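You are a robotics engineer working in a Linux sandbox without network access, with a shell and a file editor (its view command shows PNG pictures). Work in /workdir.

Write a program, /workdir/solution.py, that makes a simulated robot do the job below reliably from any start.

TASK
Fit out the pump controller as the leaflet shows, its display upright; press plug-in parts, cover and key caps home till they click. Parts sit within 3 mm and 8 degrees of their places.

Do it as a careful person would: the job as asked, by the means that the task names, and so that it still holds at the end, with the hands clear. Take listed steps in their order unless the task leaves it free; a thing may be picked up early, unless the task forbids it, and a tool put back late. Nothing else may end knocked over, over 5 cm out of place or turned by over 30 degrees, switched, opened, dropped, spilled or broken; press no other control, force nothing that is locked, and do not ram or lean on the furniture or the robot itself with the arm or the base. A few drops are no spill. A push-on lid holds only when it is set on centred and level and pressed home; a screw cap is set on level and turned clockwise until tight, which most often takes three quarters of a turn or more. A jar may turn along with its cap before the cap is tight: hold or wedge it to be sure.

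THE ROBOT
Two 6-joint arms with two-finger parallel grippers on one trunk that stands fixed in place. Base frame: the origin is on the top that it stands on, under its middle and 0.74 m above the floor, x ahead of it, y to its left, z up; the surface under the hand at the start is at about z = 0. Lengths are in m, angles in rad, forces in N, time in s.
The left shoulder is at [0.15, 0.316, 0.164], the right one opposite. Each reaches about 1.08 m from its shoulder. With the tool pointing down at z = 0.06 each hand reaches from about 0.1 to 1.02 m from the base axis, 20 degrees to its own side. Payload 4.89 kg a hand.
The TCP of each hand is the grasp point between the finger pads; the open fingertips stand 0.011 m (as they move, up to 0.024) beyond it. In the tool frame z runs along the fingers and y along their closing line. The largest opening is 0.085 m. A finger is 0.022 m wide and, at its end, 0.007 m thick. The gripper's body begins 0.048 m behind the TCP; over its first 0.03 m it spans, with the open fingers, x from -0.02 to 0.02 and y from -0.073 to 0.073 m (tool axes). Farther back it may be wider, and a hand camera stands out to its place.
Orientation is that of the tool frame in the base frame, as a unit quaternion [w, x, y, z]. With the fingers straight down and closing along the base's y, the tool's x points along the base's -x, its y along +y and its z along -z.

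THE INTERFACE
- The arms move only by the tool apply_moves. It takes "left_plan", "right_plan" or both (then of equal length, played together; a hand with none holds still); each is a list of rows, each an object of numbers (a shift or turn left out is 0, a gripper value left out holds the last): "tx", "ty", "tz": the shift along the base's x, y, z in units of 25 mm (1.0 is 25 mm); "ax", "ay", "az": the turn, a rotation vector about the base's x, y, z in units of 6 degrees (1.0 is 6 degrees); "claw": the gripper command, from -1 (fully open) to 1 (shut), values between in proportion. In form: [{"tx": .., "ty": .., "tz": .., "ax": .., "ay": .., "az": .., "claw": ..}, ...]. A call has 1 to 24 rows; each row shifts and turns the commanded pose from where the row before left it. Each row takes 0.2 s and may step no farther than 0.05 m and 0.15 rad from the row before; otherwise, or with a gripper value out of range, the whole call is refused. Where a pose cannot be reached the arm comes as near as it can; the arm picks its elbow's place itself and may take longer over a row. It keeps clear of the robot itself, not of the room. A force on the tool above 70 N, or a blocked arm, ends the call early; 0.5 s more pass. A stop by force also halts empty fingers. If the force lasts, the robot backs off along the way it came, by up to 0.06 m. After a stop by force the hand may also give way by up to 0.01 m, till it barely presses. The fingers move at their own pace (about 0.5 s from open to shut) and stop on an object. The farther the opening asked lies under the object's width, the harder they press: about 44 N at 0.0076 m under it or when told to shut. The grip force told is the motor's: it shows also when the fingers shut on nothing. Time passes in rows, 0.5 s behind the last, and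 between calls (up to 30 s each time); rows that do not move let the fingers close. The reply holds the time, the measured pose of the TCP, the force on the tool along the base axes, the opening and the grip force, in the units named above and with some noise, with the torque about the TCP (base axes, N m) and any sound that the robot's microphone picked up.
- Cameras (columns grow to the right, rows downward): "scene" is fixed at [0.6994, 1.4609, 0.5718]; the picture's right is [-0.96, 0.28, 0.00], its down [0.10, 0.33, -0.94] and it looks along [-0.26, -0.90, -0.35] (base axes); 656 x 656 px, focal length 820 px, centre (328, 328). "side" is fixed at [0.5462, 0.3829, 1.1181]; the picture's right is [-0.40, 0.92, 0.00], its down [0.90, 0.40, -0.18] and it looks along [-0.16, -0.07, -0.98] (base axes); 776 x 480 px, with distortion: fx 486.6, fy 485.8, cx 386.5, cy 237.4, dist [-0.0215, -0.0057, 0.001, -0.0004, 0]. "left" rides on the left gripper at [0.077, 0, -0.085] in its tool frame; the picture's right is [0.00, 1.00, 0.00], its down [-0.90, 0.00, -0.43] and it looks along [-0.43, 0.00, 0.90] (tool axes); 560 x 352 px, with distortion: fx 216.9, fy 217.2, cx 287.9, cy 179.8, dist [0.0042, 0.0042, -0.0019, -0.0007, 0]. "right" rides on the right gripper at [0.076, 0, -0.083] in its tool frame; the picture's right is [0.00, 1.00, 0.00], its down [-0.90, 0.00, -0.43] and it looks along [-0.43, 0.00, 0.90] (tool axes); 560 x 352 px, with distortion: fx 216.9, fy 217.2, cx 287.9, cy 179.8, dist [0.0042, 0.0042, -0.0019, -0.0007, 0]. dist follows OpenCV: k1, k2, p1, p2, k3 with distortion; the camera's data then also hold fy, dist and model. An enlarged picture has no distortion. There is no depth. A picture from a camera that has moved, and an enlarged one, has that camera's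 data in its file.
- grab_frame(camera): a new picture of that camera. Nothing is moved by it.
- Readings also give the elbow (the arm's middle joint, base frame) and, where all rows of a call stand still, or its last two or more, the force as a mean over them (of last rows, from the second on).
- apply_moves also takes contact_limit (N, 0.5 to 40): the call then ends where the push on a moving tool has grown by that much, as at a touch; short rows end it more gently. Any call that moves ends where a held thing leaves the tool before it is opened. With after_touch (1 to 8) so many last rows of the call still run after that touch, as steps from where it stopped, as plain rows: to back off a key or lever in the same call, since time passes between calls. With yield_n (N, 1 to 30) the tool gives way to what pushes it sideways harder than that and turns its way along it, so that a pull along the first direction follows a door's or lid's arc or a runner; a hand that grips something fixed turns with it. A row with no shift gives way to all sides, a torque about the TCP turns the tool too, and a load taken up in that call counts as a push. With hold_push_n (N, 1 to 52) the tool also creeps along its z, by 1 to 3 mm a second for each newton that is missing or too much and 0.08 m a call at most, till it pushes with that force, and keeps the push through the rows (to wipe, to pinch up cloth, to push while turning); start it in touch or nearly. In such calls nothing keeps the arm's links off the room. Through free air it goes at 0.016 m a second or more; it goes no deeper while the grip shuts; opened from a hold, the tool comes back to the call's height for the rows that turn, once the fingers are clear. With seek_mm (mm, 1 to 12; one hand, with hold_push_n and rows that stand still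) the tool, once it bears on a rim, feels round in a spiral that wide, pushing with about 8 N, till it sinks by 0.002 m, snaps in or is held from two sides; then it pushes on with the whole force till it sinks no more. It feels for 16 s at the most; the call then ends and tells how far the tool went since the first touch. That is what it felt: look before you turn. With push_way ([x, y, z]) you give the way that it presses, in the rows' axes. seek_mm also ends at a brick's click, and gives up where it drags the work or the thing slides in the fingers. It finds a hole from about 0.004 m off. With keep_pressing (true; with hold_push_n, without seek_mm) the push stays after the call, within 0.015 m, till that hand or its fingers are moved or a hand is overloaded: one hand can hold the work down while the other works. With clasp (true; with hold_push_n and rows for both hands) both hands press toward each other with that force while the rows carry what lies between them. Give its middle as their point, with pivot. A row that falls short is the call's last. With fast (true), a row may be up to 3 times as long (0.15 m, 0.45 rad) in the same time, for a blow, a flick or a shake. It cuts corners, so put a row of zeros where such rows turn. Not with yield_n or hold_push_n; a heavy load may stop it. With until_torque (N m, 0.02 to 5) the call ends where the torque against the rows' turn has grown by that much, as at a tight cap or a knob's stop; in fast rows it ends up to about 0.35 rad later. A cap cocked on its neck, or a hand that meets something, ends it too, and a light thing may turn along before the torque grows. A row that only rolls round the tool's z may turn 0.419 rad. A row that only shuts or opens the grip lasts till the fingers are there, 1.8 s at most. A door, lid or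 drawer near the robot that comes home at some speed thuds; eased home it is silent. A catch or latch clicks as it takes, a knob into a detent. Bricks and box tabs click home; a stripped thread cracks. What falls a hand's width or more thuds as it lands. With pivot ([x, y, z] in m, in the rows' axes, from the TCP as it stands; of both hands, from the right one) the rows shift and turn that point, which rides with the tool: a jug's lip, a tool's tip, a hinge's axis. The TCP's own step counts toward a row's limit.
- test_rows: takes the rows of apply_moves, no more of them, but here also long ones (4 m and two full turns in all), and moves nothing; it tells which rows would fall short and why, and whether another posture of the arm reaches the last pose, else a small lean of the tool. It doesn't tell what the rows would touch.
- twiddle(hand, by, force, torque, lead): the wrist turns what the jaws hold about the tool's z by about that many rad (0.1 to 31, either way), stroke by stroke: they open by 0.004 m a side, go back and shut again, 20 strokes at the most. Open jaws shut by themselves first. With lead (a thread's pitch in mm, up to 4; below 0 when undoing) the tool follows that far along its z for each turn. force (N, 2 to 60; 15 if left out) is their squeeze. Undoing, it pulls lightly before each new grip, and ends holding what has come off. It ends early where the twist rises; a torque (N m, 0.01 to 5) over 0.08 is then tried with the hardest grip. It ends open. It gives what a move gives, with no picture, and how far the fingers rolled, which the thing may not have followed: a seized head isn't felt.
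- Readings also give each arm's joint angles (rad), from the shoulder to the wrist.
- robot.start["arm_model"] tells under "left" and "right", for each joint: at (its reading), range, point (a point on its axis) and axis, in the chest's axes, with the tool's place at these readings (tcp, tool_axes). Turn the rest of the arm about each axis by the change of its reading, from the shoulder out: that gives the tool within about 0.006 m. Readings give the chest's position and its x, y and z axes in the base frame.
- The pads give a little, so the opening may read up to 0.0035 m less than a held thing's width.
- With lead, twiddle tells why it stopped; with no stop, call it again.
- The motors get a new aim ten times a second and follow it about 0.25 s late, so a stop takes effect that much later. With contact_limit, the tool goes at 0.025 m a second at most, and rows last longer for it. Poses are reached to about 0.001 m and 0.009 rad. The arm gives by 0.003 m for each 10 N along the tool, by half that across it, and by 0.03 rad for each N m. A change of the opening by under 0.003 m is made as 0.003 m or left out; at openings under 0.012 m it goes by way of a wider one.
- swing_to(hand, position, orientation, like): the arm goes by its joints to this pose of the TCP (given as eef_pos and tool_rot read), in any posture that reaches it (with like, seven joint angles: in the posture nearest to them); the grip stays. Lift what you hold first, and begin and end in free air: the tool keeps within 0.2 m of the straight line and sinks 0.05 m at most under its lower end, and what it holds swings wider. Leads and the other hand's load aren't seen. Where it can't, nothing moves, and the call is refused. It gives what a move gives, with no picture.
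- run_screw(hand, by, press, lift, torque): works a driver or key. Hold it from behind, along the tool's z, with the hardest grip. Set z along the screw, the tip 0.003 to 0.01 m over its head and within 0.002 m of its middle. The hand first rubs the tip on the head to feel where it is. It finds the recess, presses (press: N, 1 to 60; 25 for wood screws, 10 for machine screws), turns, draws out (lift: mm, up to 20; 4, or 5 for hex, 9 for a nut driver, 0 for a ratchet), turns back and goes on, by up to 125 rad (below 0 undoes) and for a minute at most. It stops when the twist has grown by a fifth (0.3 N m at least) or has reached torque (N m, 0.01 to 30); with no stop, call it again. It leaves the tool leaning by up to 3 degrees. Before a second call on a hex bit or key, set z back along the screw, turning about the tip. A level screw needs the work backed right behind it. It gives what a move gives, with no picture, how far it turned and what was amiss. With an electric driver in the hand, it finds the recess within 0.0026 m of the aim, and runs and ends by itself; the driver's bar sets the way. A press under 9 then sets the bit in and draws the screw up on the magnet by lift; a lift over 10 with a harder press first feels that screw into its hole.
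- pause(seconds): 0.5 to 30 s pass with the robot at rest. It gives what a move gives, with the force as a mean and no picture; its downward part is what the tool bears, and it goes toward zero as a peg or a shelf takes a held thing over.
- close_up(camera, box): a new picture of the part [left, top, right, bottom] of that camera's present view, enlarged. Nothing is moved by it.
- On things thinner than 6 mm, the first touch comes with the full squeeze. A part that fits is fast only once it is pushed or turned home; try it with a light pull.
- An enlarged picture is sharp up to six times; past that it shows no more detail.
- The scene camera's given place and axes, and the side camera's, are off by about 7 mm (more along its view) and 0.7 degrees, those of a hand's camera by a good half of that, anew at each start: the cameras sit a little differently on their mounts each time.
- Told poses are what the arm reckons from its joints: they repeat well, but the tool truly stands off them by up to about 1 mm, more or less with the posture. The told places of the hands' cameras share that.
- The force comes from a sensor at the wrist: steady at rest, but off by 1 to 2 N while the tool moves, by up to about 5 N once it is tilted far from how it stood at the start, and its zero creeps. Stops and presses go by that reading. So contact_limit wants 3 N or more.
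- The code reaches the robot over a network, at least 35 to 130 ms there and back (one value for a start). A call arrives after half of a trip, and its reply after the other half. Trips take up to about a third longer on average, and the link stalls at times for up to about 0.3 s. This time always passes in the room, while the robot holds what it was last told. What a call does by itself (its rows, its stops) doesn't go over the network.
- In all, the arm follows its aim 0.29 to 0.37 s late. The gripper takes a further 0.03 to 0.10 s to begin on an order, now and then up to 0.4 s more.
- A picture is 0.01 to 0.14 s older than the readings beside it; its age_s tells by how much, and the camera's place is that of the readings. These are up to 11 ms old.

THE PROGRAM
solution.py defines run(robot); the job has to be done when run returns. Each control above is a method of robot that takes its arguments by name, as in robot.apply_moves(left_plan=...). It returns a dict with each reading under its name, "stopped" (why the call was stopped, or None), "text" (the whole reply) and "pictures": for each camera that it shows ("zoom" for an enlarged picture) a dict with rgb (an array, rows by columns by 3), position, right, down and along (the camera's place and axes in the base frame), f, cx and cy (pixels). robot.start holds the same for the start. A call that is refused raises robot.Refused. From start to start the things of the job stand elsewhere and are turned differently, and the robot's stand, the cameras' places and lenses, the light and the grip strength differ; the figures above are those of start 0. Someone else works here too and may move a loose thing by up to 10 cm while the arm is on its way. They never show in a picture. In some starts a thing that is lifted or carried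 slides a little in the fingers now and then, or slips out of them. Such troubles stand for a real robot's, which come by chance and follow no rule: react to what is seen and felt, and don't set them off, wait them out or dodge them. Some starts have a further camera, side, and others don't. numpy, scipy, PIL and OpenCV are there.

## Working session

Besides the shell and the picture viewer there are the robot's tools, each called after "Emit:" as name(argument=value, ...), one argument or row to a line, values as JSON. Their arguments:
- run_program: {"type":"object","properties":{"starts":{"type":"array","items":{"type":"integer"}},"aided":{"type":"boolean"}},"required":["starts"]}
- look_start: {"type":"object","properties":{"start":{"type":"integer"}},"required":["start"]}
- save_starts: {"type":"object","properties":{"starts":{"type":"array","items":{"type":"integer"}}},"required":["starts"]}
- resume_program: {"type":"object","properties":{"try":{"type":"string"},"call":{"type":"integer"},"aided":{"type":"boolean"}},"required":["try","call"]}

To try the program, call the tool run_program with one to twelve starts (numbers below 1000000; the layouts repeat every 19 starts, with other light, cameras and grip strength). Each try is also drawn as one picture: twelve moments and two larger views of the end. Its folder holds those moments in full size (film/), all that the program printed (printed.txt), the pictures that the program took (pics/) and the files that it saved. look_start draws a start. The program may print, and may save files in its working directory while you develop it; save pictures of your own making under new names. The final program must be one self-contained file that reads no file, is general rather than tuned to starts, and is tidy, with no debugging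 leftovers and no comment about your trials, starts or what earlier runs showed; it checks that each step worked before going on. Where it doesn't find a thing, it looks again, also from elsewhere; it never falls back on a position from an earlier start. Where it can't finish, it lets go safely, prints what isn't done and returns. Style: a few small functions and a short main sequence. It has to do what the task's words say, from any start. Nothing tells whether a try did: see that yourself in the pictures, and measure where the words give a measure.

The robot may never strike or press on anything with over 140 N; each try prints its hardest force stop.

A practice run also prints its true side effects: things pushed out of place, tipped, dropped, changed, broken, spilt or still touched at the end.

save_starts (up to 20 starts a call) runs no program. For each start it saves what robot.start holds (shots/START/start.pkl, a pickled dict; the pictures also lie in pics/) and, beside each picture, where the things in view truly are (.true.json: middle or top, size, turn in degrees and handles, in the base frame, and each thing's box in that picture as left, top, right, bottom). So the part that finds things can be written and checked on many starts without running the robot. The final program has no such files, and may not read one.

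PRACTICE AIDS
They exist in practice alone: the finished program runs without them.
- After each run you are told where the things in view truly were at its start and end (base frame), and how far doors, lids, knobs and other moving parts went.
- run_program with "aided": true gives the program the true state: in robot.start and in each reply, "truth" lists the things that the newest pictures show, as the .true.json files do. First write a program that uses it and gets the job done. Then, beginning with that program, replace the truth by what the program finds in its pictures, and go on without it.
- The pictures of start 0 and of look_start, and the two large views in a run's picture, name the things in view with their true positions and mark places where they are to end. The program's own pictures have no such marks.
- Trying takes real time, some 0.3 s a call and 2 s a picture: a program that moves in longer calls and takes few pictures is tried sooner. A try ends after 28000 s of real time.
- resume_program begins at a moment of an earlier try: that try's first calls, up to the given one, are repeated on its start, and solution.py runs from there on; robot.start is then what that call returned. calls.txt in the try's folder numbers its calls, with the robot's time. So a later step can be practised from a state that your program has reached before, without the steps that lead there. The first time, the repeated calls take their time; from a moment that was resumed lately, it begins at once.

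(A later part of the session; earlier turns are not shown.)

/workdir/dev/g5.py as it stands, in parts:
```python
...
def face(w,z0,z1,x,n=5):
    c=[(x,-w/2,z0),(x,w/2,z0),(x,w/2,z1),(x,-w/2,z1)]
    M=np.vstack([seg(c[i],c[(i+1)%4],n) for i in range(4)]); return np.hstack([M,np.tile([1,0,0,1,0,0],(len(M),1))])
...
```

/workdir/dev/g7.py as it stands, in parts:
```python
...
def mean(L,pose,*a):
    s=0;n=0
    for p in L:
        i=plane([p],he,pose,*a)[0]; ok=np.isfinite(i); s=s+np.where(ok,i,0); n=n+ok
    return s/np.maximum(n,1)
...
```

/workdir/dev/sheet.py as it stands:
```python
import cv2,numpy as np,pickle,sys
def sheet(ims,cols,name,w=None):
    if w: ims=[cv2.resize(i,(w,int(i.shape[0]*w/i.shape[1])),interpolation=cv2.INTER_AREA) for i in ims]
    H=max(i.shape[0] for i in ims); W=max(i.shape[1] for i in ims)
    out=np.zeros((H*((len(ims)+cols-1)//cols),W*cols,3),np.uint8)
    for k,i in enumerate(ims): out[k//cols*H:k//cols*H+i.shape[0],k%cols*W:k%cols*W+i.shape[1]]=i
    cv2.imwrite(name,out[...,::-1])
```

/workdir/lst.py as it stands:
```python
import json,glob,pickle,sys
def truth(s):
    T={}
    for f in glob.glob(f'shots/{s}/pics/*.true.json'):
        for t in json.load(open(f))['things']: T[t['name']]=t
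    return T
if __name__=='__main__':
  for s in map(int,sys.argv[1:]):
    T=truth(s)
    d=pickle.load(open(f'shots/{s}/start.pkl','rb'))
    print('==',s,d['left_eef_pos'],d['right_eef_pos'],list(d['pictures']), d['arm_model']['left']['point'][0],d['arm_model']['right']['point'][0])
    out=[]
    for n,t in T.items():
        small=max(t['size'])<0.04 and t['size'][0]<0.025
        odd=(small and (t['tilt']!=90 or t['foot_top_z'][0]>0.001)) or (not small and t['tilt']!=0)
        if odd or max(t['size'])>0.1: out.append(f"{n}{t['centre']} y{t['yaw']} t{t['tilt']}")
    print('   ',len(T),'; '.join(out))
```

View /workdir/start0/pics/000_scene.png

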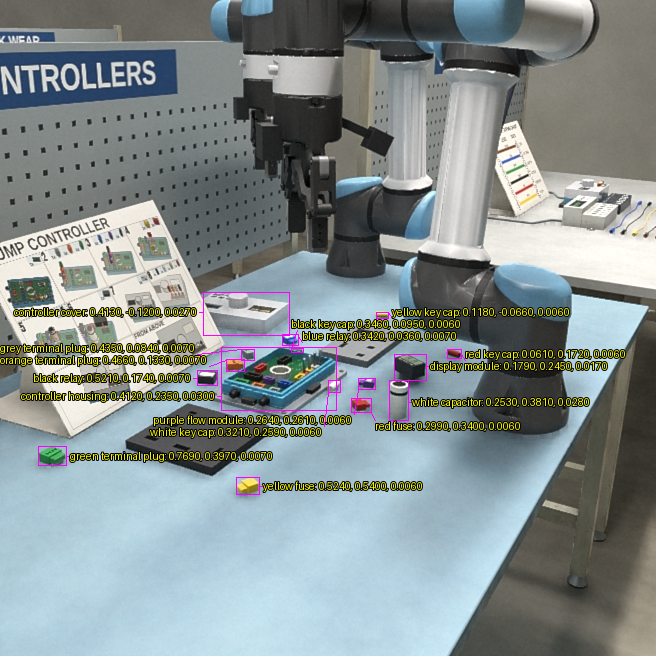

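```bash
cd /workdir && cat > dev/maps.py <<'EOF'
import sys; sys.path.insert(0,'.'); sys.path.insert(0,'dev')
from lst import truth
import numpy as np, cv2, pickle
from sheet import sheet
ims=[]
col={'green':(0,170,0),'orange':(255,140,0),'grey':(128,128,128),'black':(0,0,0),'purple':(150,0,200),'blue':(0,0,255),'red':(255,0,0),'yellow':(220,200,0),'white':(0,200,200),'display':(0,80,80)}
for s in range(19):
    T=truth(s); im=np.full((440,520,3),255,np.uint8); k=0.4
    P=lambda x,y:(int(260-(y*1000-130)*k),int(360-x*1000*k))
    d=pickle.load(open(f'shots/{s}/start.pkl','rb'))
    for h in('left','right'):
        b=d['arm_model'][h]['point'][0]; cv2.circle(im,P(b[0],b[1]),int(75*k),(100,100,255),1)
    cv2.circle(im,P(0,0),int(50*k),(100,100,255),1)
    for n,t in T.items():
        c=t['centre']; w,h=t['size'][:2]; a=np.radians(t['yaw'])
        if max(t['size'])<0.06: cv2.circle(im,P(c[0],c[1]),4 if 'cap' in n and 'capac' not in n else 6,col.get(n.split()[0],(0,0,0)),-1)
        else:
            R=np.array([[np.cos(a),-np.sin(a)],[np.sin(a),np.cos(a)]])
            q=[P(*(c[:2]+R@[sx*w/2,sy*h/2])) for sx,sy in((1,1),(1,-1),(-1,-1),(-1,1))]
            cv2.polylines(im,[np.array(q)],True,(0,0,0),1)
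    cv2.putText(im,f'{s} n={len(T)}',(5,20),0,0.7,(0,0,0),2); cv2.rectangle(im,(0,0),(519,439),(0,0,0),1); ims.append(im)
sheet(ims[:10],4,'v/a.png',400); sheet(ims[10:],4,'v/b.png',400)
print(sorted(truth(0)))
EOF
python3 dev/maps.py; python3 - <<'EOF'
import pickle
for s in range(19):
    d=pickle.load(open(f'/workdir/shots/{s}/start.pkl','rb'))
    print(s,d['left_eef_pos'],d['right_eef_pos'],d['arm_model']['left']['point'][0],d['chest position'],d['pictures']['scene']['position'],d['pictures']['left']['f'],d['pictures']['left']['rgb'].shape)
EOF
```

```text
['black key cap', 'black relay', 'blue relay', 'controller cover', 'controller housing', 'display module', 'green terminal plug', 'grey terminal plug', 'orange terminal plug', 'purple flow module', 'red fuse', 'red key cap', 'white capacitor', 'white key cap', 'yellow fuse', 'yellow key cap']
0 [0.4609, 0.5904, 0.3553] [0.3871, 0.0335, 0.3377] [0.06, 0.42, 0.0] [-0.0001, -0.0, 0.1641] [0.6994 1.4609 0.5718] 216.9 (352, 560, 3)
1 [0.4408, 0.5403, 0.3233] [0.3851, 0.0513, 0.3551] [0.06, 0.42, 0.0] [-0.0, -0.0003, 0.1639] [0.5449 1.4697 0.5027] 216.9 (352, 560, 3)
2 [0.5526, -0.0973, 0.256] [0.4101, -0.4329, 0.33] [0.06, 0.42, 0.0] [0.0001, -0.0001, 0.1639] [0.1378 0.705  0.3659] 216.9 (352, 560, 3)
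3 [0.4751, 0.4991, 0.2828] [0.4673, 0.0838, 0.3128] [0.06, 0.42, 0.0] [-0.0001, -0.0001, 0.1639] [0.8671 1.4751 0.5425] 216.9 (352, 560, 3)
4 [0.4126, 0.5192, 0.3469] [0.4742, 0.018, 0.3133] [0.06, 0.42, 0.0] [0.0, 0.0, 0.1641] [0.906  1.1031 0.3527] 216.9 (352, 560, 3)
5 [0.4833, 0.5032, 0.2701] [0.3875, 0.0266, 0.3258] [0.06, 0.42, 0.0] [0.0, 0.0, 0.1641] [0.6901 1.3793 0.6449] 216.9 (352, 560, 3)
6 [0.319, 0.7924, 0.2488] [0.4678, 0.0811, 0.3248] [0.06, 0.42, 0.0] [-0.0001, 0.0001, 0.1639] [0.6031 1.1957 0.3658] 216.9 (352, 560, 3)
7 [0.4429, 0.5694, 0.2822] [0.3853, 0.0493, 0.3299] [0.06, 0.42, 0.0] [0.0001, -0.0001, 0.1639] [0.7642 1.4806 0.5576] 216.9 (352, 560, 3)
8 [0.4821, 0.6303, 0.3395] [0.475, 0.0097, 0.2827] [0.06, 0.42, 0.0] [-0.0001, 0.0002, 0.1641] [0.6812 1.4349 0.6571] 216.9 (352, 560, 3)
9 [0.3039, 0.7759, 0.2786] [0.4745, 0.014, 0.2533] [0.06, 0.42, 0.0] [-0.0001, -0.0001, 0.164] [0.9637 1.404  0.4112] 216.9 (352, 560, 3)
10 [0.475, 0.5574, 0.3415] [0.4751, 0.0049, 0.2835] [0.06, 0.42, 0.0] [0.0001, -0.0002, 0.1642] [0.9609 0.9696 0.4754] 216.9 (352, 560, 3)
11 [0.5566, 0.5619, 0.3282] [0.4716, -0.0541, 0.3025] [0.06, 0.42, 0.0] [-0.0, -0.0001, 0.1639] [0.5241 1.1348 0.5383] 216.9 (352, 560, 3)
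12 [0.433, 0.4794, 0.3341] [0.5606, 0.0168, 0.3027] [0.06, 0.42, 0.0] [-0.0001, 0.0, 0.164] [0.4349 0.9926 0.522 ] 216.9 (352, 560, 3)
13 [0.5057, 0.5844, 0.2858] [0.4686, 0.0772, 0.2586] [0.06, 0.42, 0.0] [-0.0001, 0.0002, 0.1639] [0.6988 1.043  0.3758] 216.9 (352, 560, 3)
14 [0.4965, 0.5746, 0.2832] [0.5519, 0.1013, 0.2489] [0.06, 0.42, 0.0] [-0.0001, 0.0002, 0.1642] [0.8519 1.4225 0.4639] 216.9 (352, 560, 3)
15 [0.3329, 0.7662, 0.2802] [0.3874, 0.0227, 0.3412] [0.06, 0.42, 0.0] [-0.0002, 0.0001, 0.1642] [0.6507 1.2184 0.3698] 216.9 (352, 560, 3)
16 [0.5121, 0.5603, 0.3261] [0.5608, 0.0152, 0.3106] [0.06, 0.42, 0.0] [0.0, -0.0001, 0.1639] [0.7721 0.9783 0.4141] 216.9 (352, 560, 3)
17 [0.3068, 0.779, 0.3085] [0.4746, 0.0186, 0.2837] [0.06, 0.42, 0.0] [0.0001, 0.0002, 0.1638] [0.7043 1.1492 0.5251] 216.9 (352, 560, 3)
18 [0.4977, 0.4418, 0.3362] [0.4746, 0.0057, 0.3311] [0.06, 0.42, 0.0] [0.0, -0.0, 0.1641] [0.8761 1.3401 0.6378] 216.9 (352, 560, 3)
```

View /workdir/v/a.png

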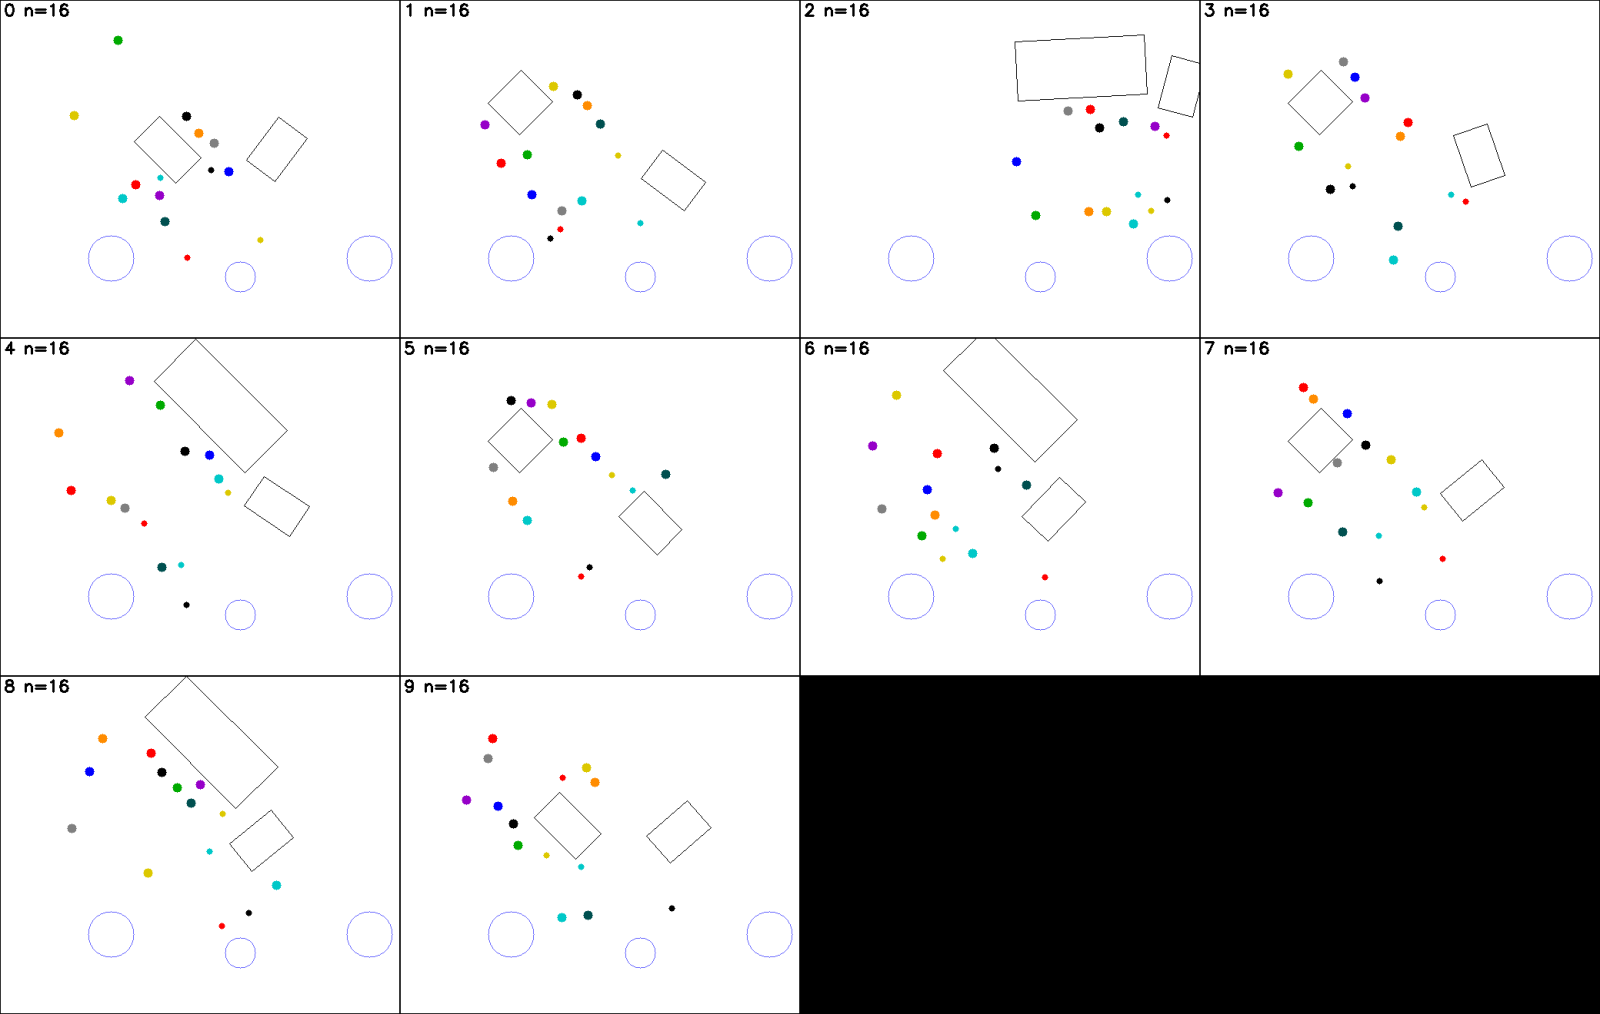

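View /workdir/v/b.png

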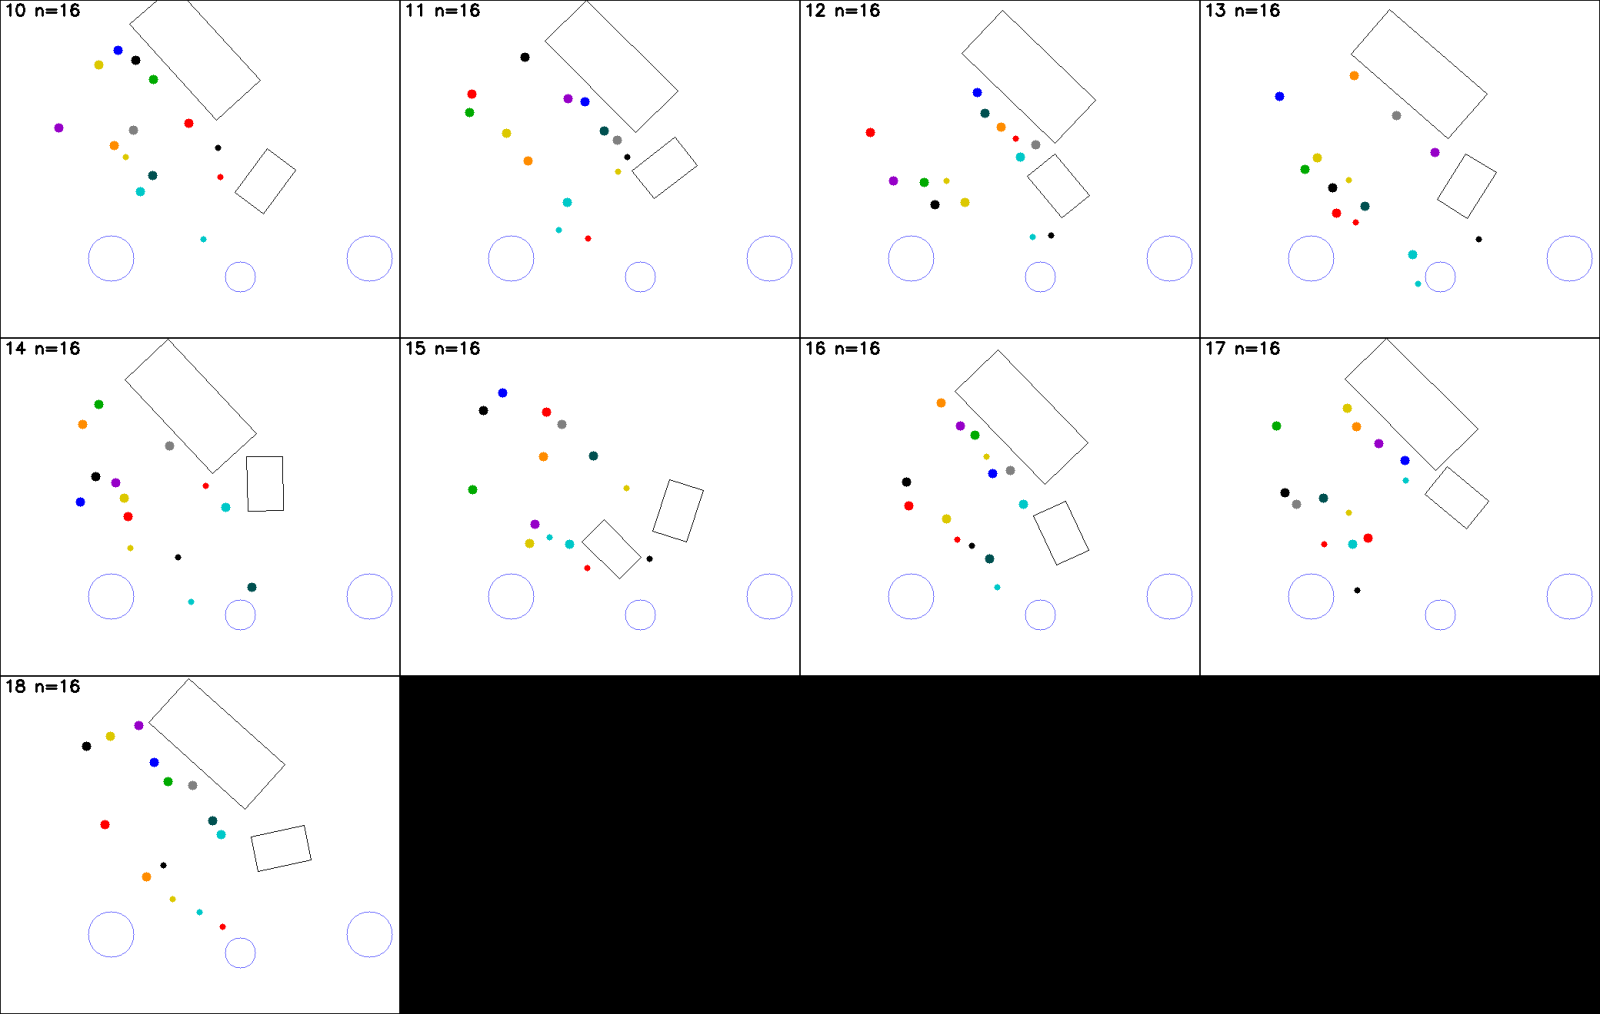

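```bash
mkdir -p /workdir/src && cd /workdir
cat > src/a_geometry.py <<'EOF'
"""Fit out the pump controller: plug-in parts, cover and key caps, in the leaflet's order.

The hand cameras find every thing by matching a model of its edges. A part that lies on its side is
taken with a leaning hand and stood on its foot, then taken from above and pressed into its seat.
Lengths are in mm, angles in degrees, poses are 4 x 4 matrices in the robot's base frame.
"""
from itertools import product

import cv2
import numpy as np
from numpy.linalg import inv, norm
from scipy.spatial.transform import Rotation

# ---------------------------------------------------------------- geometry

X, Y, Z = np.eye(3)


def unit(vectors):
    return vectors / np.maximum(norm(vectors, axis=-1, keepdims=True), 1e-9)


def frame(origin=(0, 0, 0), axes=np.eye(3)):
    pose = np.eye(4)
    pose[:3, :3], pose[:3, 3] = axes, origin
    return pose


def shift(x=0, y=0, z=0):
    return frame((x, y, z))


def turn(axis, degrees=1):
    return frame(axes=Rotation.from_rotvec(np.radians(degrees) * np.asarray(axis)).as_matrix())


def place(pose, points):
    return points @ pose[:3, :3].T + pose[:3, 3]


def step_between(a, b):
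    """The shift and the rotation vector that lead from pose a to pose b."""
    return b[:3, 3] - a[:3, 3], Rotation.from_matrix(b[:3, :3] @ a[:3, :3].T).as_rotvec(degrees=True)


def stepped(pose, move, spin):
    return frame(pose[:3, 3] + move, turn(spin)[:3, :3] @ pose[:3, :3])


def line(a, b, millimetres=40, degrees=7):
    """Poses along the straight way from a to b, without a."""
    move, spin = step_between(a, b)
    count = int(max(norm(move) / millimetres, norm(spin) / degrees)) + 1
    return [stepped(a, move * k / count, spin * k / count) for k in range(1, count + 1)]


def block(x, y, width, depth, bottom, top, is_round=False):
    return [x, y, (bottom + top) / 2, width / 2, depth / 2, (top - bottom) / 2, is_round]


def rod(x, y, diameter, bottom, top):
    return block(x, y, diameter, diameter, bottom, top, True)


def segment(a, b, pitch):
    """Samples of a straight edge, each a point and a direction."""
    count = max(2, round(norm(b - a) / pitch))
    share = (np.arange(count)[:, None] + 0.8) / (count + 0.6)
    return np.hstack([a + (b - a) * share, np.tile(unit(b - a), (count, 1))])


def outline(centre, a, b, pitch):
    """Samples of the rectangle whose half sides are the vectors a and b."""
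    corners = np.array([a + b, b - a, -a - b, a - b]) + centre
    return np.vstack([segment(corners[k - 1], corners[k], pitch) for k in range(4)])


def rectangle(x, y, width, depth, z, pitch=4):
    return outline((x, y, z), X * width / 2, Y * depth / 2, pitch)


def circle(x, y, diameter, z, pitch=3):
    angles = np.linspace(0, 2 * np.pi, max(8, round(np.pi * diameter / pitch)), endpoint=False)[:, None]
    outward = X * np.cos(angles) + Y * np.sin(angles)
    return np.hstack([outward * diameter / 2 + (x, y, z), np.cross(Z, outward)])


def rims(solid, pitch):
    """Samples of all the edges of a block or rod."""
    x, y, z, a, b, c, is_round = solid
    if is_round:
        return np.vstack([circle(x, y, 2 * a, z + side * c, pitch) for side in (-1, 1)])
    corners = [np.array([x + i * a, y + j * b, z]) for i, j in product((-1, 1), repeat=2)]
    return np.vstack([rectangle(x, y, 2 * a, 2 * b, z + side * c, pitch) for side in (-1, 1)]
                     + [segment(corner - c * Z, corner + c * Z, pitch) for corner in corners])


class Shape:
    """Upright blocks and rods, and the edges by which a camera knows them."""

    def __init__(self, solids, edges=(), pitch=None):
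        table = np.array(solids, float)
        self.centres, self.halves, self.is_round = table[:, :3], table[:, 3:6], table[:, 6] > 0
        self.low, self.high = (self.centres - self.halves).min(0), (self.centres + self.halves).max(0)
        self.middle, self.size, self.pitch = (self.low + self.high) / 2, self.high - self.low, pitch
        self.edges = np.vstack([np.empty((0, 6)), *edges, *(rims(solid, pitch) for solid in table if pitch)])

    def distance(self, points):
        """How far the points lie outside the shape; negative inside."""
        offset = np.abs(points[..., None, :] - self.centres)
        radial = np.hypot(offset[..., 0], offset[..., 1])
        offset[..., 0] = np.where(self.is_round, radial, offset[..., 0])
        offset[..., 1] *= ~self.is_round
        beyond = offset - self.halves
        return (norm(np.maximum(beyond, 0), axis=-1) + np.minimum(beyond.max(-1), 0)).min(-1)

    def hides(self, points, eye, margin=-0.15):
        """Whether the shape lies between each point and the eye."""
        start, way, halves = points[:, None] - self.centres, (eye - points)[:, None] + 1e-9, self.halves + margin
        near, far = np.sort([(-halves - start) / way, (halves - start) / way], axis=0)
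        a, b = (way[..., :2] ** 2).sum(-1), (start[..., :2] * way[..., :2]).sum(-1)
        root = np.sqrt(np.maximum(b * b - a * ((start[..., :2] ** 2).sum(-1) - halves[:, 0] ** 2), 0))
        enter = np.maximum(near.max(-1), np.where(self.is_round, (-b - root) / a, 0))
        leave = np.minimum(far.min(-1), np.where(self.is_round, (-b + root) / a, 1))
        return (np.maximum(enter, 0) < np.minimum(leave, 1)).any(1)

    def edges_from(self, eye):
        """The edge samples that show from the eye, the flanks of the rods included."""
        found = [self.edges]
        for centre, half in zip(self.centres[self.is_round], self.halves[self.is_round]) if self.pitch else ():
            across = unit(np.cross(Z, eye - centre)) * half[0]
            found += [segment(flank - half[2] * Z, flank + half[2] * Z, self.pitch)
                      for flank in (centre - across, centre + across)]
        found = np.vstack(found)
        return found[~self.hides(found[:, :3], eye)]

    def skin(self, pitch):
        """Points spread over the surface."""
        found = []
        for centre, half, is_round in zip(self.centres, self.halves, self.is_round):
            grid = np.array(list(product(*(np.linspace(-1, 1, int(2 * h / pitch) + 2) for h in half))))
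            grid = grid[np.abs(grid).max(1) == 1]
            if is_round:
                grid[:, :2] /= np.maximum(norm(grid[:, :2], axis=1, keepdims=True), 1)
            found.append(centre + grid * half)
        return np.vstack(found)
EOF
python3 - <<'EOF'
import pickle,sys,collections
sys.path.insert(0,'/workdir/dev')
from sheet import sheet
A=pickle.load(open('/workdir/dev/log5.pkl','rb'))
print(collections.Counter(p['tag'] for p in A))
ims=[p['rgb'][40:320,140:420] for p in A if p['tag'] not in('housing','cover','holders') ]
print(len(ims)); sheet(ims[:48],8,'/workdir/v/a.jpg',200)
EOF
```

```text
Counter({'housing': 84, 'blackholder': 3, 'green': 3, 'yfuse': 3, 'rfuse': 3, 'cap': 3, 'relay': 3, 'orange': 3, 'greyp': 3, 'blue': 3, 'blackcap': 3, 'whitecap': 3, 'purple': 3, 'display': 3, 'greyholder': 3, 'cover': 3})
42
```

View /workdir/v/a.jpg

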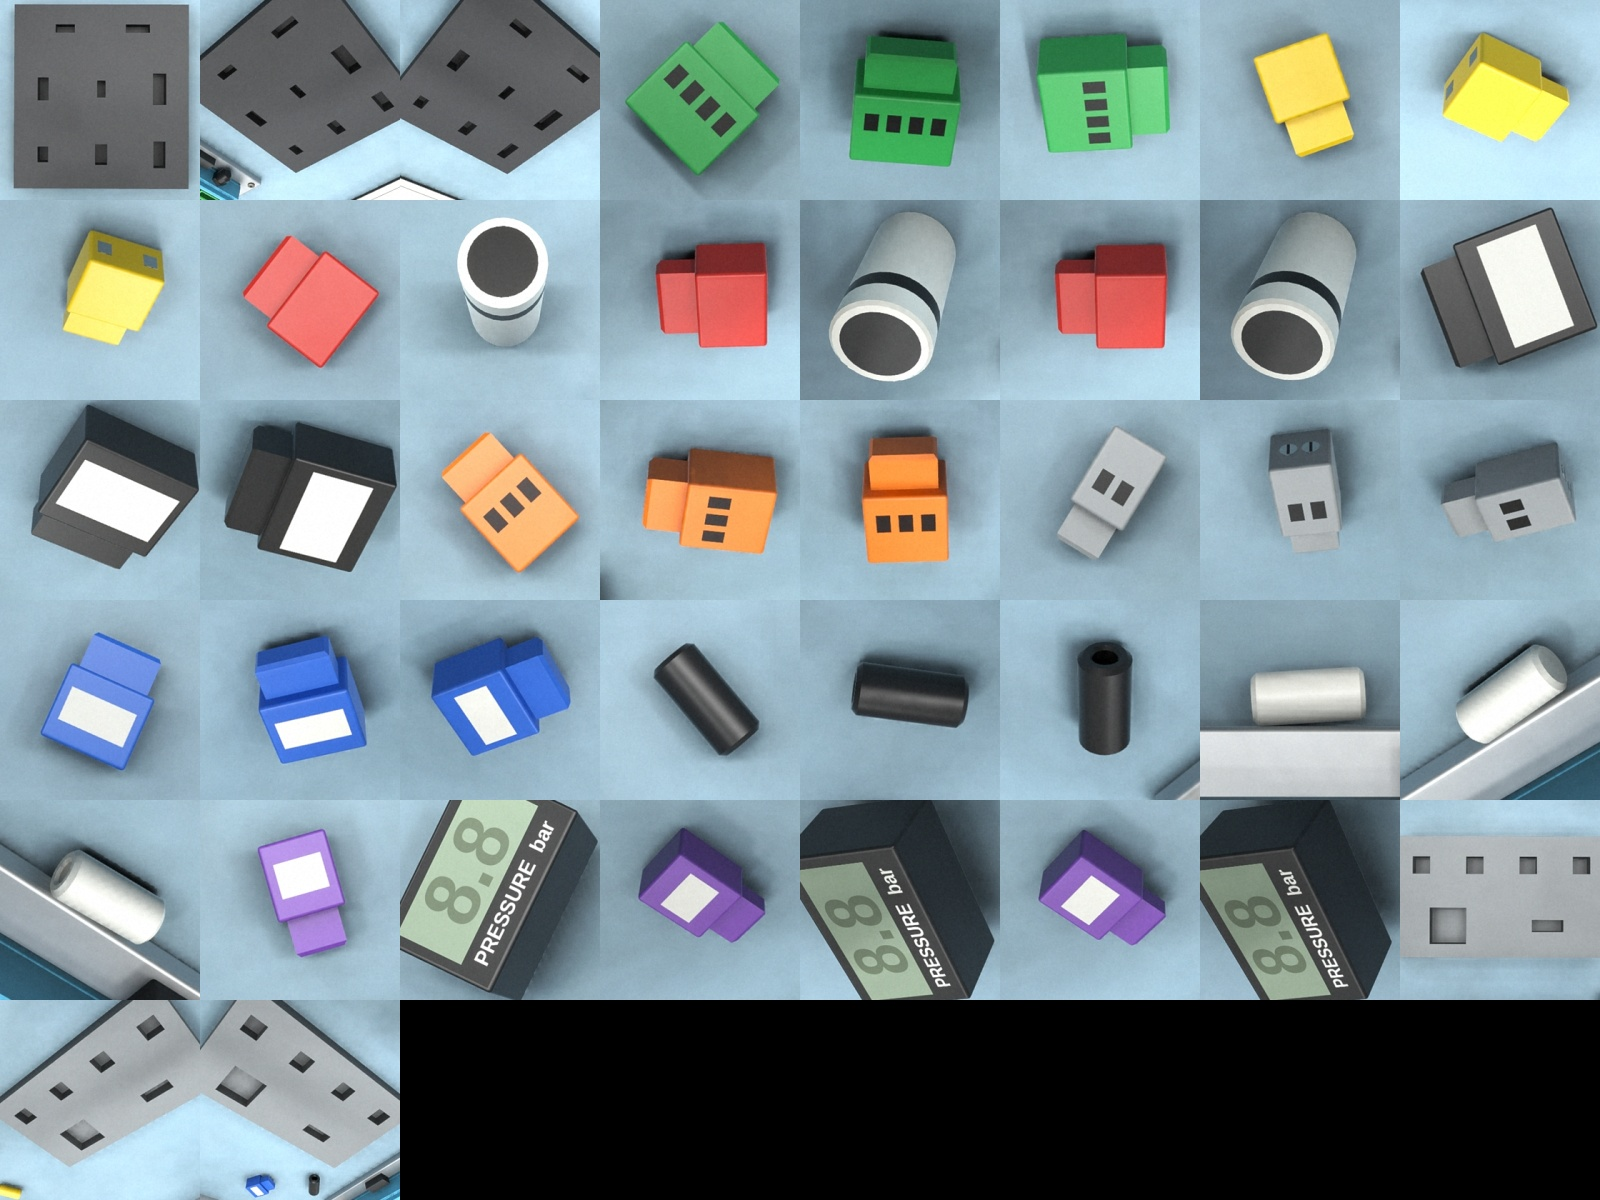

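```bash
cd /workdir && cat > dev/col.py <<'EOF'
import sys; sys.path.insert(0,'.'); sys.path.insert(0,'dev')
from lst import truth
import numpy as np, cv2, pickle, collections
from sheet import sheet
C=collections.defaultdict(list); ims=[]
for s in range(19):
    d=pickle.load(open(f'shots/{s}/start.pkl','rb')); T=truth(s)
    for h in('left','right'):
        p=d['pictures'][h]; im=p['rgb'].astype(float)
        f=np.log(im+20); ch=np.stack([f[...,0]-f[...,1],f[...,2]-f[...,1]],-1)
        m=(im.mean(2)>110)&(ch[...,1]-ch[...,0]>0.12)
        mat=np.median(im[m],0); C['mat'].append(mat); ims.append(p['rgb'])
        for n,t in T.items():
            if max(t['size'])>0.06: continue
            P=np.array(t['centre'])-p['position']; z=P@p['along']
            u=p['f']*(P@p['right'])/z+p['cx']; v=p['f']*(P@p['down'])/z+p['cy']
            if not(30<u<530 and 20<v<200): continue
            u,v=int(u),int(v); w=im[v-5:v+6,u-5:u+6].reshape(-1,3)
            g=np.log(w+20)-np.log(mat+20); g0=g-g.mean(1,keepdims=True)
            k=np.linalg.norm(g0,axis=1)+0.25*np.abs(g.mean(1)); w=w[np.argsort(-k)[:25]]
            C[n].append(np.median(w,0)*np.array([150,185,205])/mat)
for n,v in C.items():
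    v=np.array(v); print(n,len(v),np.round(np.percentile(v,[10,50,90],axis=0)).astype(int).tolist())
m=np.array(C['mat']); print(np.round(m/m[:,1:2],2)[:,[0,2]].T)
sheet(ims[:24],4,'v/a.jpg',400)
EOF
python3 dev/col.py
```

```text
mat 38 [[133, 155, 163], [148, 179, 196], [172, 203, 220]]
orange terminal plug 17 [[121, 65, 30], [144, 80, 42], [206, 115, 76]]
black relay 17 [[41, 44, 44], [52, 54, 56], [162, 166, 168]]
yellow fuse 10 [[148, 135, 28], [219, 202, 60], [236, 229, 98]]
white key cap 7 [[172, 182, 184], [253, 265, 267], [271, 278, 282]]
white capacitor 9 [[32, 36, 36], [78, 81, 81], [116, 130, 133]]
grey terminal plug 23 [[54, 62, 69], [90, 102, 113], [199, 211, 216]]
purple flow module 22 [[51, 37, 88], [107, 83, 157], [140, 113, 190]]
blue relay 20 [[27, 60, 121], [63, 100, 182], [104, 149, 234]]
red fuse 16 [[160, 54, 48], [202, 70, 69], [216, 120, 121]]
black key cap 4 [[49, 56, 62], [67, 73, 78], [78, 85, 90]]
green terminal plug 18 [[27, 86, 46], [41, 117, 66], [87, 158, 102]]
display module 17 [[31, 38, 42], [60, 67, 67], [109, 120, 115]]
yellow key cap 15 [[174, 154, 31], [237, 219, 80], [254, 239, 92]]
red key cap 8 [[109, 31, 35], [164, 49, 48], [180, 61, 61]]
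[[0.84 0.85 0.82 0.88 0.85 0.8  0.87 0.86 0.86 0.85 0.83 0.86 0.87 0.85
  0.8  0.82 0.84 0.82 0.84 0.84 0.82 0.82 0.89 0.86 0.86 0.89 0.8  0.83
  0.82 0.84 0.85 0.84 0.86 0.82 0.86 0.82 0.83 0.83]
 [1.08 1.1  1.09 1.06 1.08 1.1  1.02 1.01 1.01 1.05 1.11 1.1  1.09 1.1
  1.1  1.08 1.07 1.08 1.15 1.13 1.1  1.09 1.03 1.06 1.06 1.04 1.14 1.12
  1.11 1.11 1.06 1.06 1.09 1.11 1.09 1.1  1.1  1.1 ]]
```

View /workdir/v/a.jpg

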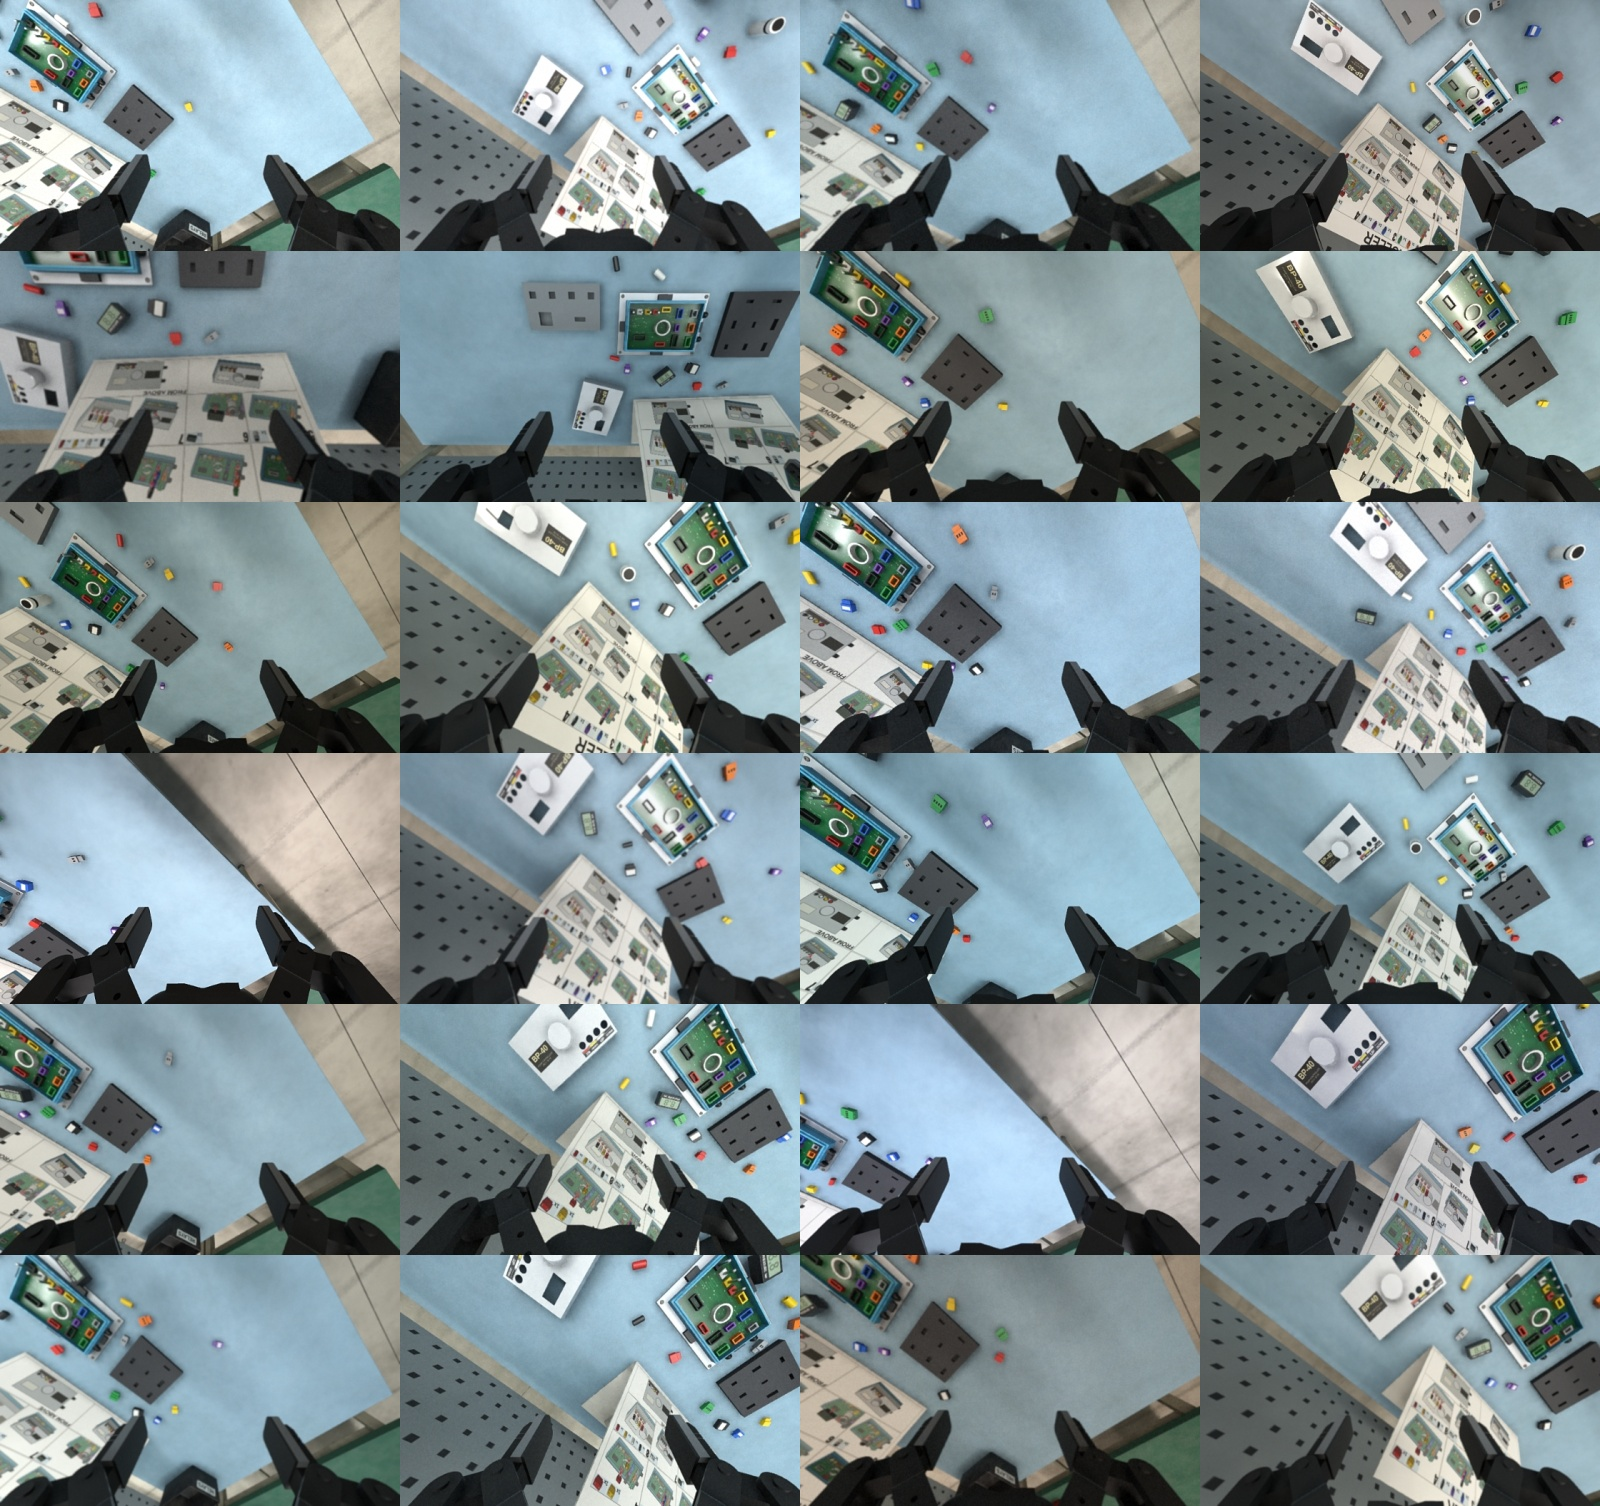

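```bash
cd /workdir && cat > src/b_things.py <<'EOF'


# ---------------------------------------------------------------- the things of the job

STUB = 9  # length of the end that goes into a socket
BOARD = 21  # height of a seated foot over the bench
KEYS = {"black": 76.1, "white": 57.8, "yellow": 39.6, "red": 21.3}  # x of the key stems
KEY_ROW = -34.55


class Thing:
    """Anything on the bench. Its frame stands in the middle of its foot, z up; pose is None until it is seen."""

    def __init__(self, name, shape, colours):
        self.name, self.shape, self.colours, self.pose = name, shape, colours, None
        self.rests, self.sign = [np.eye(4)], None

    def distance(self, points):
        return self.shape.distance(place(inv(self.pose), points))

    def centre(self):
        return place(self.pose, self.shape.middle)


class Part(Thing):
    """A thing to be fitted.

    seat: its pose in the housing. hold: how far over its foot the fingertips reach when it is pressed in.
    jaw: its width there. sign: what tells it from its half-turned self, as points on a mark, points beside
    the mark, the normal of that face, and the half turn.
    """

    def __init__(self, name, shape, colours, seat, hold, jaw, sign=None, is_round=False):
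        super().__init__(name, shape, colours)
        self.seat, self.hold, self.jaw, self.sign, self.is_round = seat, hold, jaw, sign, is_round
        self.rests = [self.resting(up) for up in ((X, Z, -Z) if is_round else (X, Z, Y, -Y, -X, -Z))]

    def resting(self, up):
        """Its pose on the bench, over the origin, with that axis of its own upward."""
        side = np.roll(np.abs(up), 1)
        pose = frame(axes=[side, np.cross(up, side), up])
        return shift(*(Z * (self.shape.size @ np.abs(up)) / 2 - place(pose, self.shape.middle))) @ pose


def half_turn(axis, about):
    return frame(about) @ turn(axis, 180) @ frame(-np.asarray(about))


def plug_in(name, colour, size, stub, seat, marks=()):
    """A body on a stub; marks (y, z, width, height) are labels or wire holes on its +x face."""
    thick, wide, long = size
    spots = np.array([(thick / 2, y, z) for y, z, _, _ in marks])
    edges = [outline(spot, Y * w / 2, Z * h / 2, 2) for spot, (_, _, w, h) in zip(spots, marks)]
    shape = Shape([block(0, 0, *stub, 0, STUB), block(0, 0, thick, wide, STUB, long)], edges, pitch=2)
    sign = (spots, spots + Z * (marks[0][3] / 2 + 2), X, half_turn(Z, shape.middle)) if marks else None
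    return Part(name, shape, [colour], shift(*seat[:2], BOARD) @ turn(Z, seat[2]), 15.5, thick, sign)


def terminal_plug(colour, poles, stub, y):
    holes = [(5 * k - 2.5 * (poles - 1), 14.5, 3, 4) for k in range(poles)]
    return plug_in(f"{colour} plug", colour, (14, 5 * poles + 4, 29), stub, (-69, y, 0), holes)


def capacitor():
    shape = Shape([rod(0, 0, 28, 0, 55)], [circle(0, 0, 22.5, 55)], pitch=3)
    sign = (circle(0, 0, 10, 55)[:, :3], circle(0, 0, 24.5, 55)[:, :3], Z, half_turn(X, shape.middle))
    return Part("capacitor", shape, ["grey", "black"], shift(z=BOARD), 38, 28, sign, is_round=True)


def display():
    shape = Shape([block(0, 0, 8, 24, 0, STUB), block(0, 0, 30, 50, STUB, 33)],
                  [rectangle(3.35, 0, 17.7, 44, 33, 2)], pitch=3)
    row = np.array([(0, y, 33) for y in (-20, -18, -16, 16, 18, 20)])
    sign = (row + 11 * X, row + 13.5 * X, Z, half_turn(Z, shape.middle))
    return Part("display", shape, ["black"], shift(52.65, 24.1, BOARD) @ turn(Z, 90), 19, 30, sign)


def cover():
    marks = [(52.6, 24, 46, 26), (-54.4, 0, 52, 34), (48.5, -48.4, 72.5, 12), (0, 0, 176, 116)]
    edges = [rectangle(*mark, 33) for mark in marks] + [circle(x, KEY_ROW, 13, 33) for x in KEYS.values()]
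    shape = Shape([block(0, 0, 176, 116, 0, 33), rod(0, 0, 41, 33, 53)], edges + [circle(0, 0, 41, 53)])
    part = Part("cover", shape, ["grey"], shift(z=30), 36, 41)
    part.rests = [np.eye(4)]
    return part


def key_cap(colour):
    shape = Shape([rod(0, 0, 12, 0, 26)], pitch=2)
    sign = (circle(0, 0, 1.5, 0)[:, :3], circle(0, 0, 8.5, 0)[:, :3], -Z, half_turn(X, shape.middle))
    seat = shift(KEYS[colour], KEY_ROW, 45)
    return Part(f"{colour} key cap", shape, [colour.replace("white", "grey")], seat, 19.5, 12, sign, is_round=True)


def parts_in_order():
    return [
        terminal_plug("grey", 2, (6.9, 11.3), -31.5),
        terminal_plug("orange", 3, (8, 15.3), 0),
        terminal_plug("green", 4, (8, 20.3), 33.5),
        plug_in("blue relay", "blue", (13, 21, 27), (7.1, 17.3), (-35.5, -31.5, 0), [(0, 18, 16.4, 8.5)]),
        plug_in("flow module", "purple", (12, 16, 27), (5.2, 12.3), (-35.5, 0, 0), [(0, 18, 11.4, 8.6)]),
        plug_in("black relay", "black", (14, 29, 33), (9, 24.4), (-35.5, 31.5, 0), [(0, 21.3, 24.6, 14.4)]),
        plug_in("yellow fuse", "yellow", (12, 18, 25), (5.2, 14.3), (-2, -39.55, 90)),
        plug_in("red fuse", "red", (12, 22, 25), (5.2, 18.4), (0, 39.55, 90)),
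        capacitor(),
        display(),
        cover(),
        *(key_cap(colour) for colour in KEYS),
    ]


def housing():
    """The housing in its jig; x points away from the cable glands, y toward the leaflet."""
    sockets = [(-69, 33.5, 13.6, 25.8), (-69, 0, 13.6, 20.7), (-69, -31.5, 12.4, 16.7), (-35.5, 31.5, 14.6, 29.9),
               (-35.5, 0, 10.6, 17.7), (-35.5, -31.5, 12.6, 22.7), (0, 39.55, 23.8, 10.7), (-2, -39.55, 19.8, 10.7),
               (52.65, 24.1, 29.9, 13.4)]
    solids = [block(0, 0, 209.3, 148.2, 0, 8), block(0, 0, 176, 116, 0, 20), block(0, 0, 200, 30, 0, 16),
              block(0, 0, 30, 140, 0, 16), rod(0, 0, 35.8, 20, 31)]
    for side in (-1, 1):
        solids += [block(side * 85.5, 0, 5, 116, 0, 30), block(0, side * 55.5, 176, 5, 0, 30),
                   block(side * 84.4, 0, 2.7, 111.5, 30, 34), block(0, side * 54.4, 171.5, 2.7, 30, 34),
                   block(-95.5, side * 29, 15, 16, 8, 26)]
    solids += [block(*socket, 20, 30) for socket in sockets] + [rod(x, KEY_ROW, 4.4, 20, 52) for x in KEYS.values()]
    edges = [rectangle(*socket, 30) for socket in sockets] + [circle(0, 0, 35.8, 31), circle(0, 0, 29, 31)]
    return Thing("housing", Shape(solids, edges + [rectangle(0, 0, 209.3, 148.2, 8, 8)]), COLOURS)


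def holder(colour, size, pockets):
    edges = [rectangle(0, 0, *size, 14, 6)] + [rectangle(*pocket, 14, 6) for pocket in pockets]
    return Thing(f"{colour} holder", Shape([block(0, 0, *size, 0, 14)], edges), [colour])


def leaflet():
    """Its frame lies in the leaning front board."""
    thing = Thing("leaflet", Shape([block(0, 50, 420, 100, 0, 303)], [outline(151.5 * Z, 210 * X, 151.5 * Z, 12)]), ["grey"])
    thing.rests = [shift(y=-73) @ turn(X, -29)]
    return thing


def furnishings():
    return [
        leaflet(),
        holder("black", (144, 152), [(-49, 48.5, 10, 22), (0, 48.5, 10, 17), (49, 48.5, 9, 13), (-49, -6.5, 11, 26),
                                     (0, -6.5, 7, 14), (49, -6.5, 9, 19), (-30.5, -57, 20, 7), (30.5, -57, 16, 7)]),
        holder("grey", (175, 101), [(-39, 24.5, 26, 10), (44.5, 24.5, 30, 30)]
               + [(x, -26, 14, 14) for x in (-67, -22.3, 22.3, 67)]),
    ]


BACK_WALL = Shape([block(0, 540, 3000, 200, -100, 900)])  # in the housing's frame
MAST = Shape([rod(0, 0, 100, 0, 60), block(0, 0, 140, 60, 60, 105), block(-35, 0, 50, 36, 60, 1000)])
EOF
python3 - <<'EOF'
import pickle,sys,collections
sys.path.insert(0,'/workdir/dev')
from sheet import sheet
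A=pickle.load(open('/workdir/dev/log6.pkl','rb'))
print(collections.Counter(p['tag'] for p in A))
ims=[p['rgb'] for p in A if p['tag'] in('pole','grip','fingers') ]
print(len(ims),[p['rgb'].shape for p in A][:30]); sheet(ims[:20],4,'/workdir/v/a.jpg',400)
EOF
```

```text
Counter({'grip': 6, 'fingers': 6, 'pole': 6, 'room': 4})
18 [(656, 656, 3), (350, 560, 3), (656, 656, 3), (350, 560, 3), (656, 656, 3), (350, 560, 3), (656, 656, 3), (350, 560, 3), (656, 656, 3), (350, 560, 3), (656, 656, 3), (350, 560, 3), (350, 560, 3), (350, 560, 3), (350, 560, 3), (350, 560, 3), (350, 560, 3), (350, 560, 3), (350, 560, 3), (350, 560, 3), (350, 560, 3), (350, 560, 3)]
```

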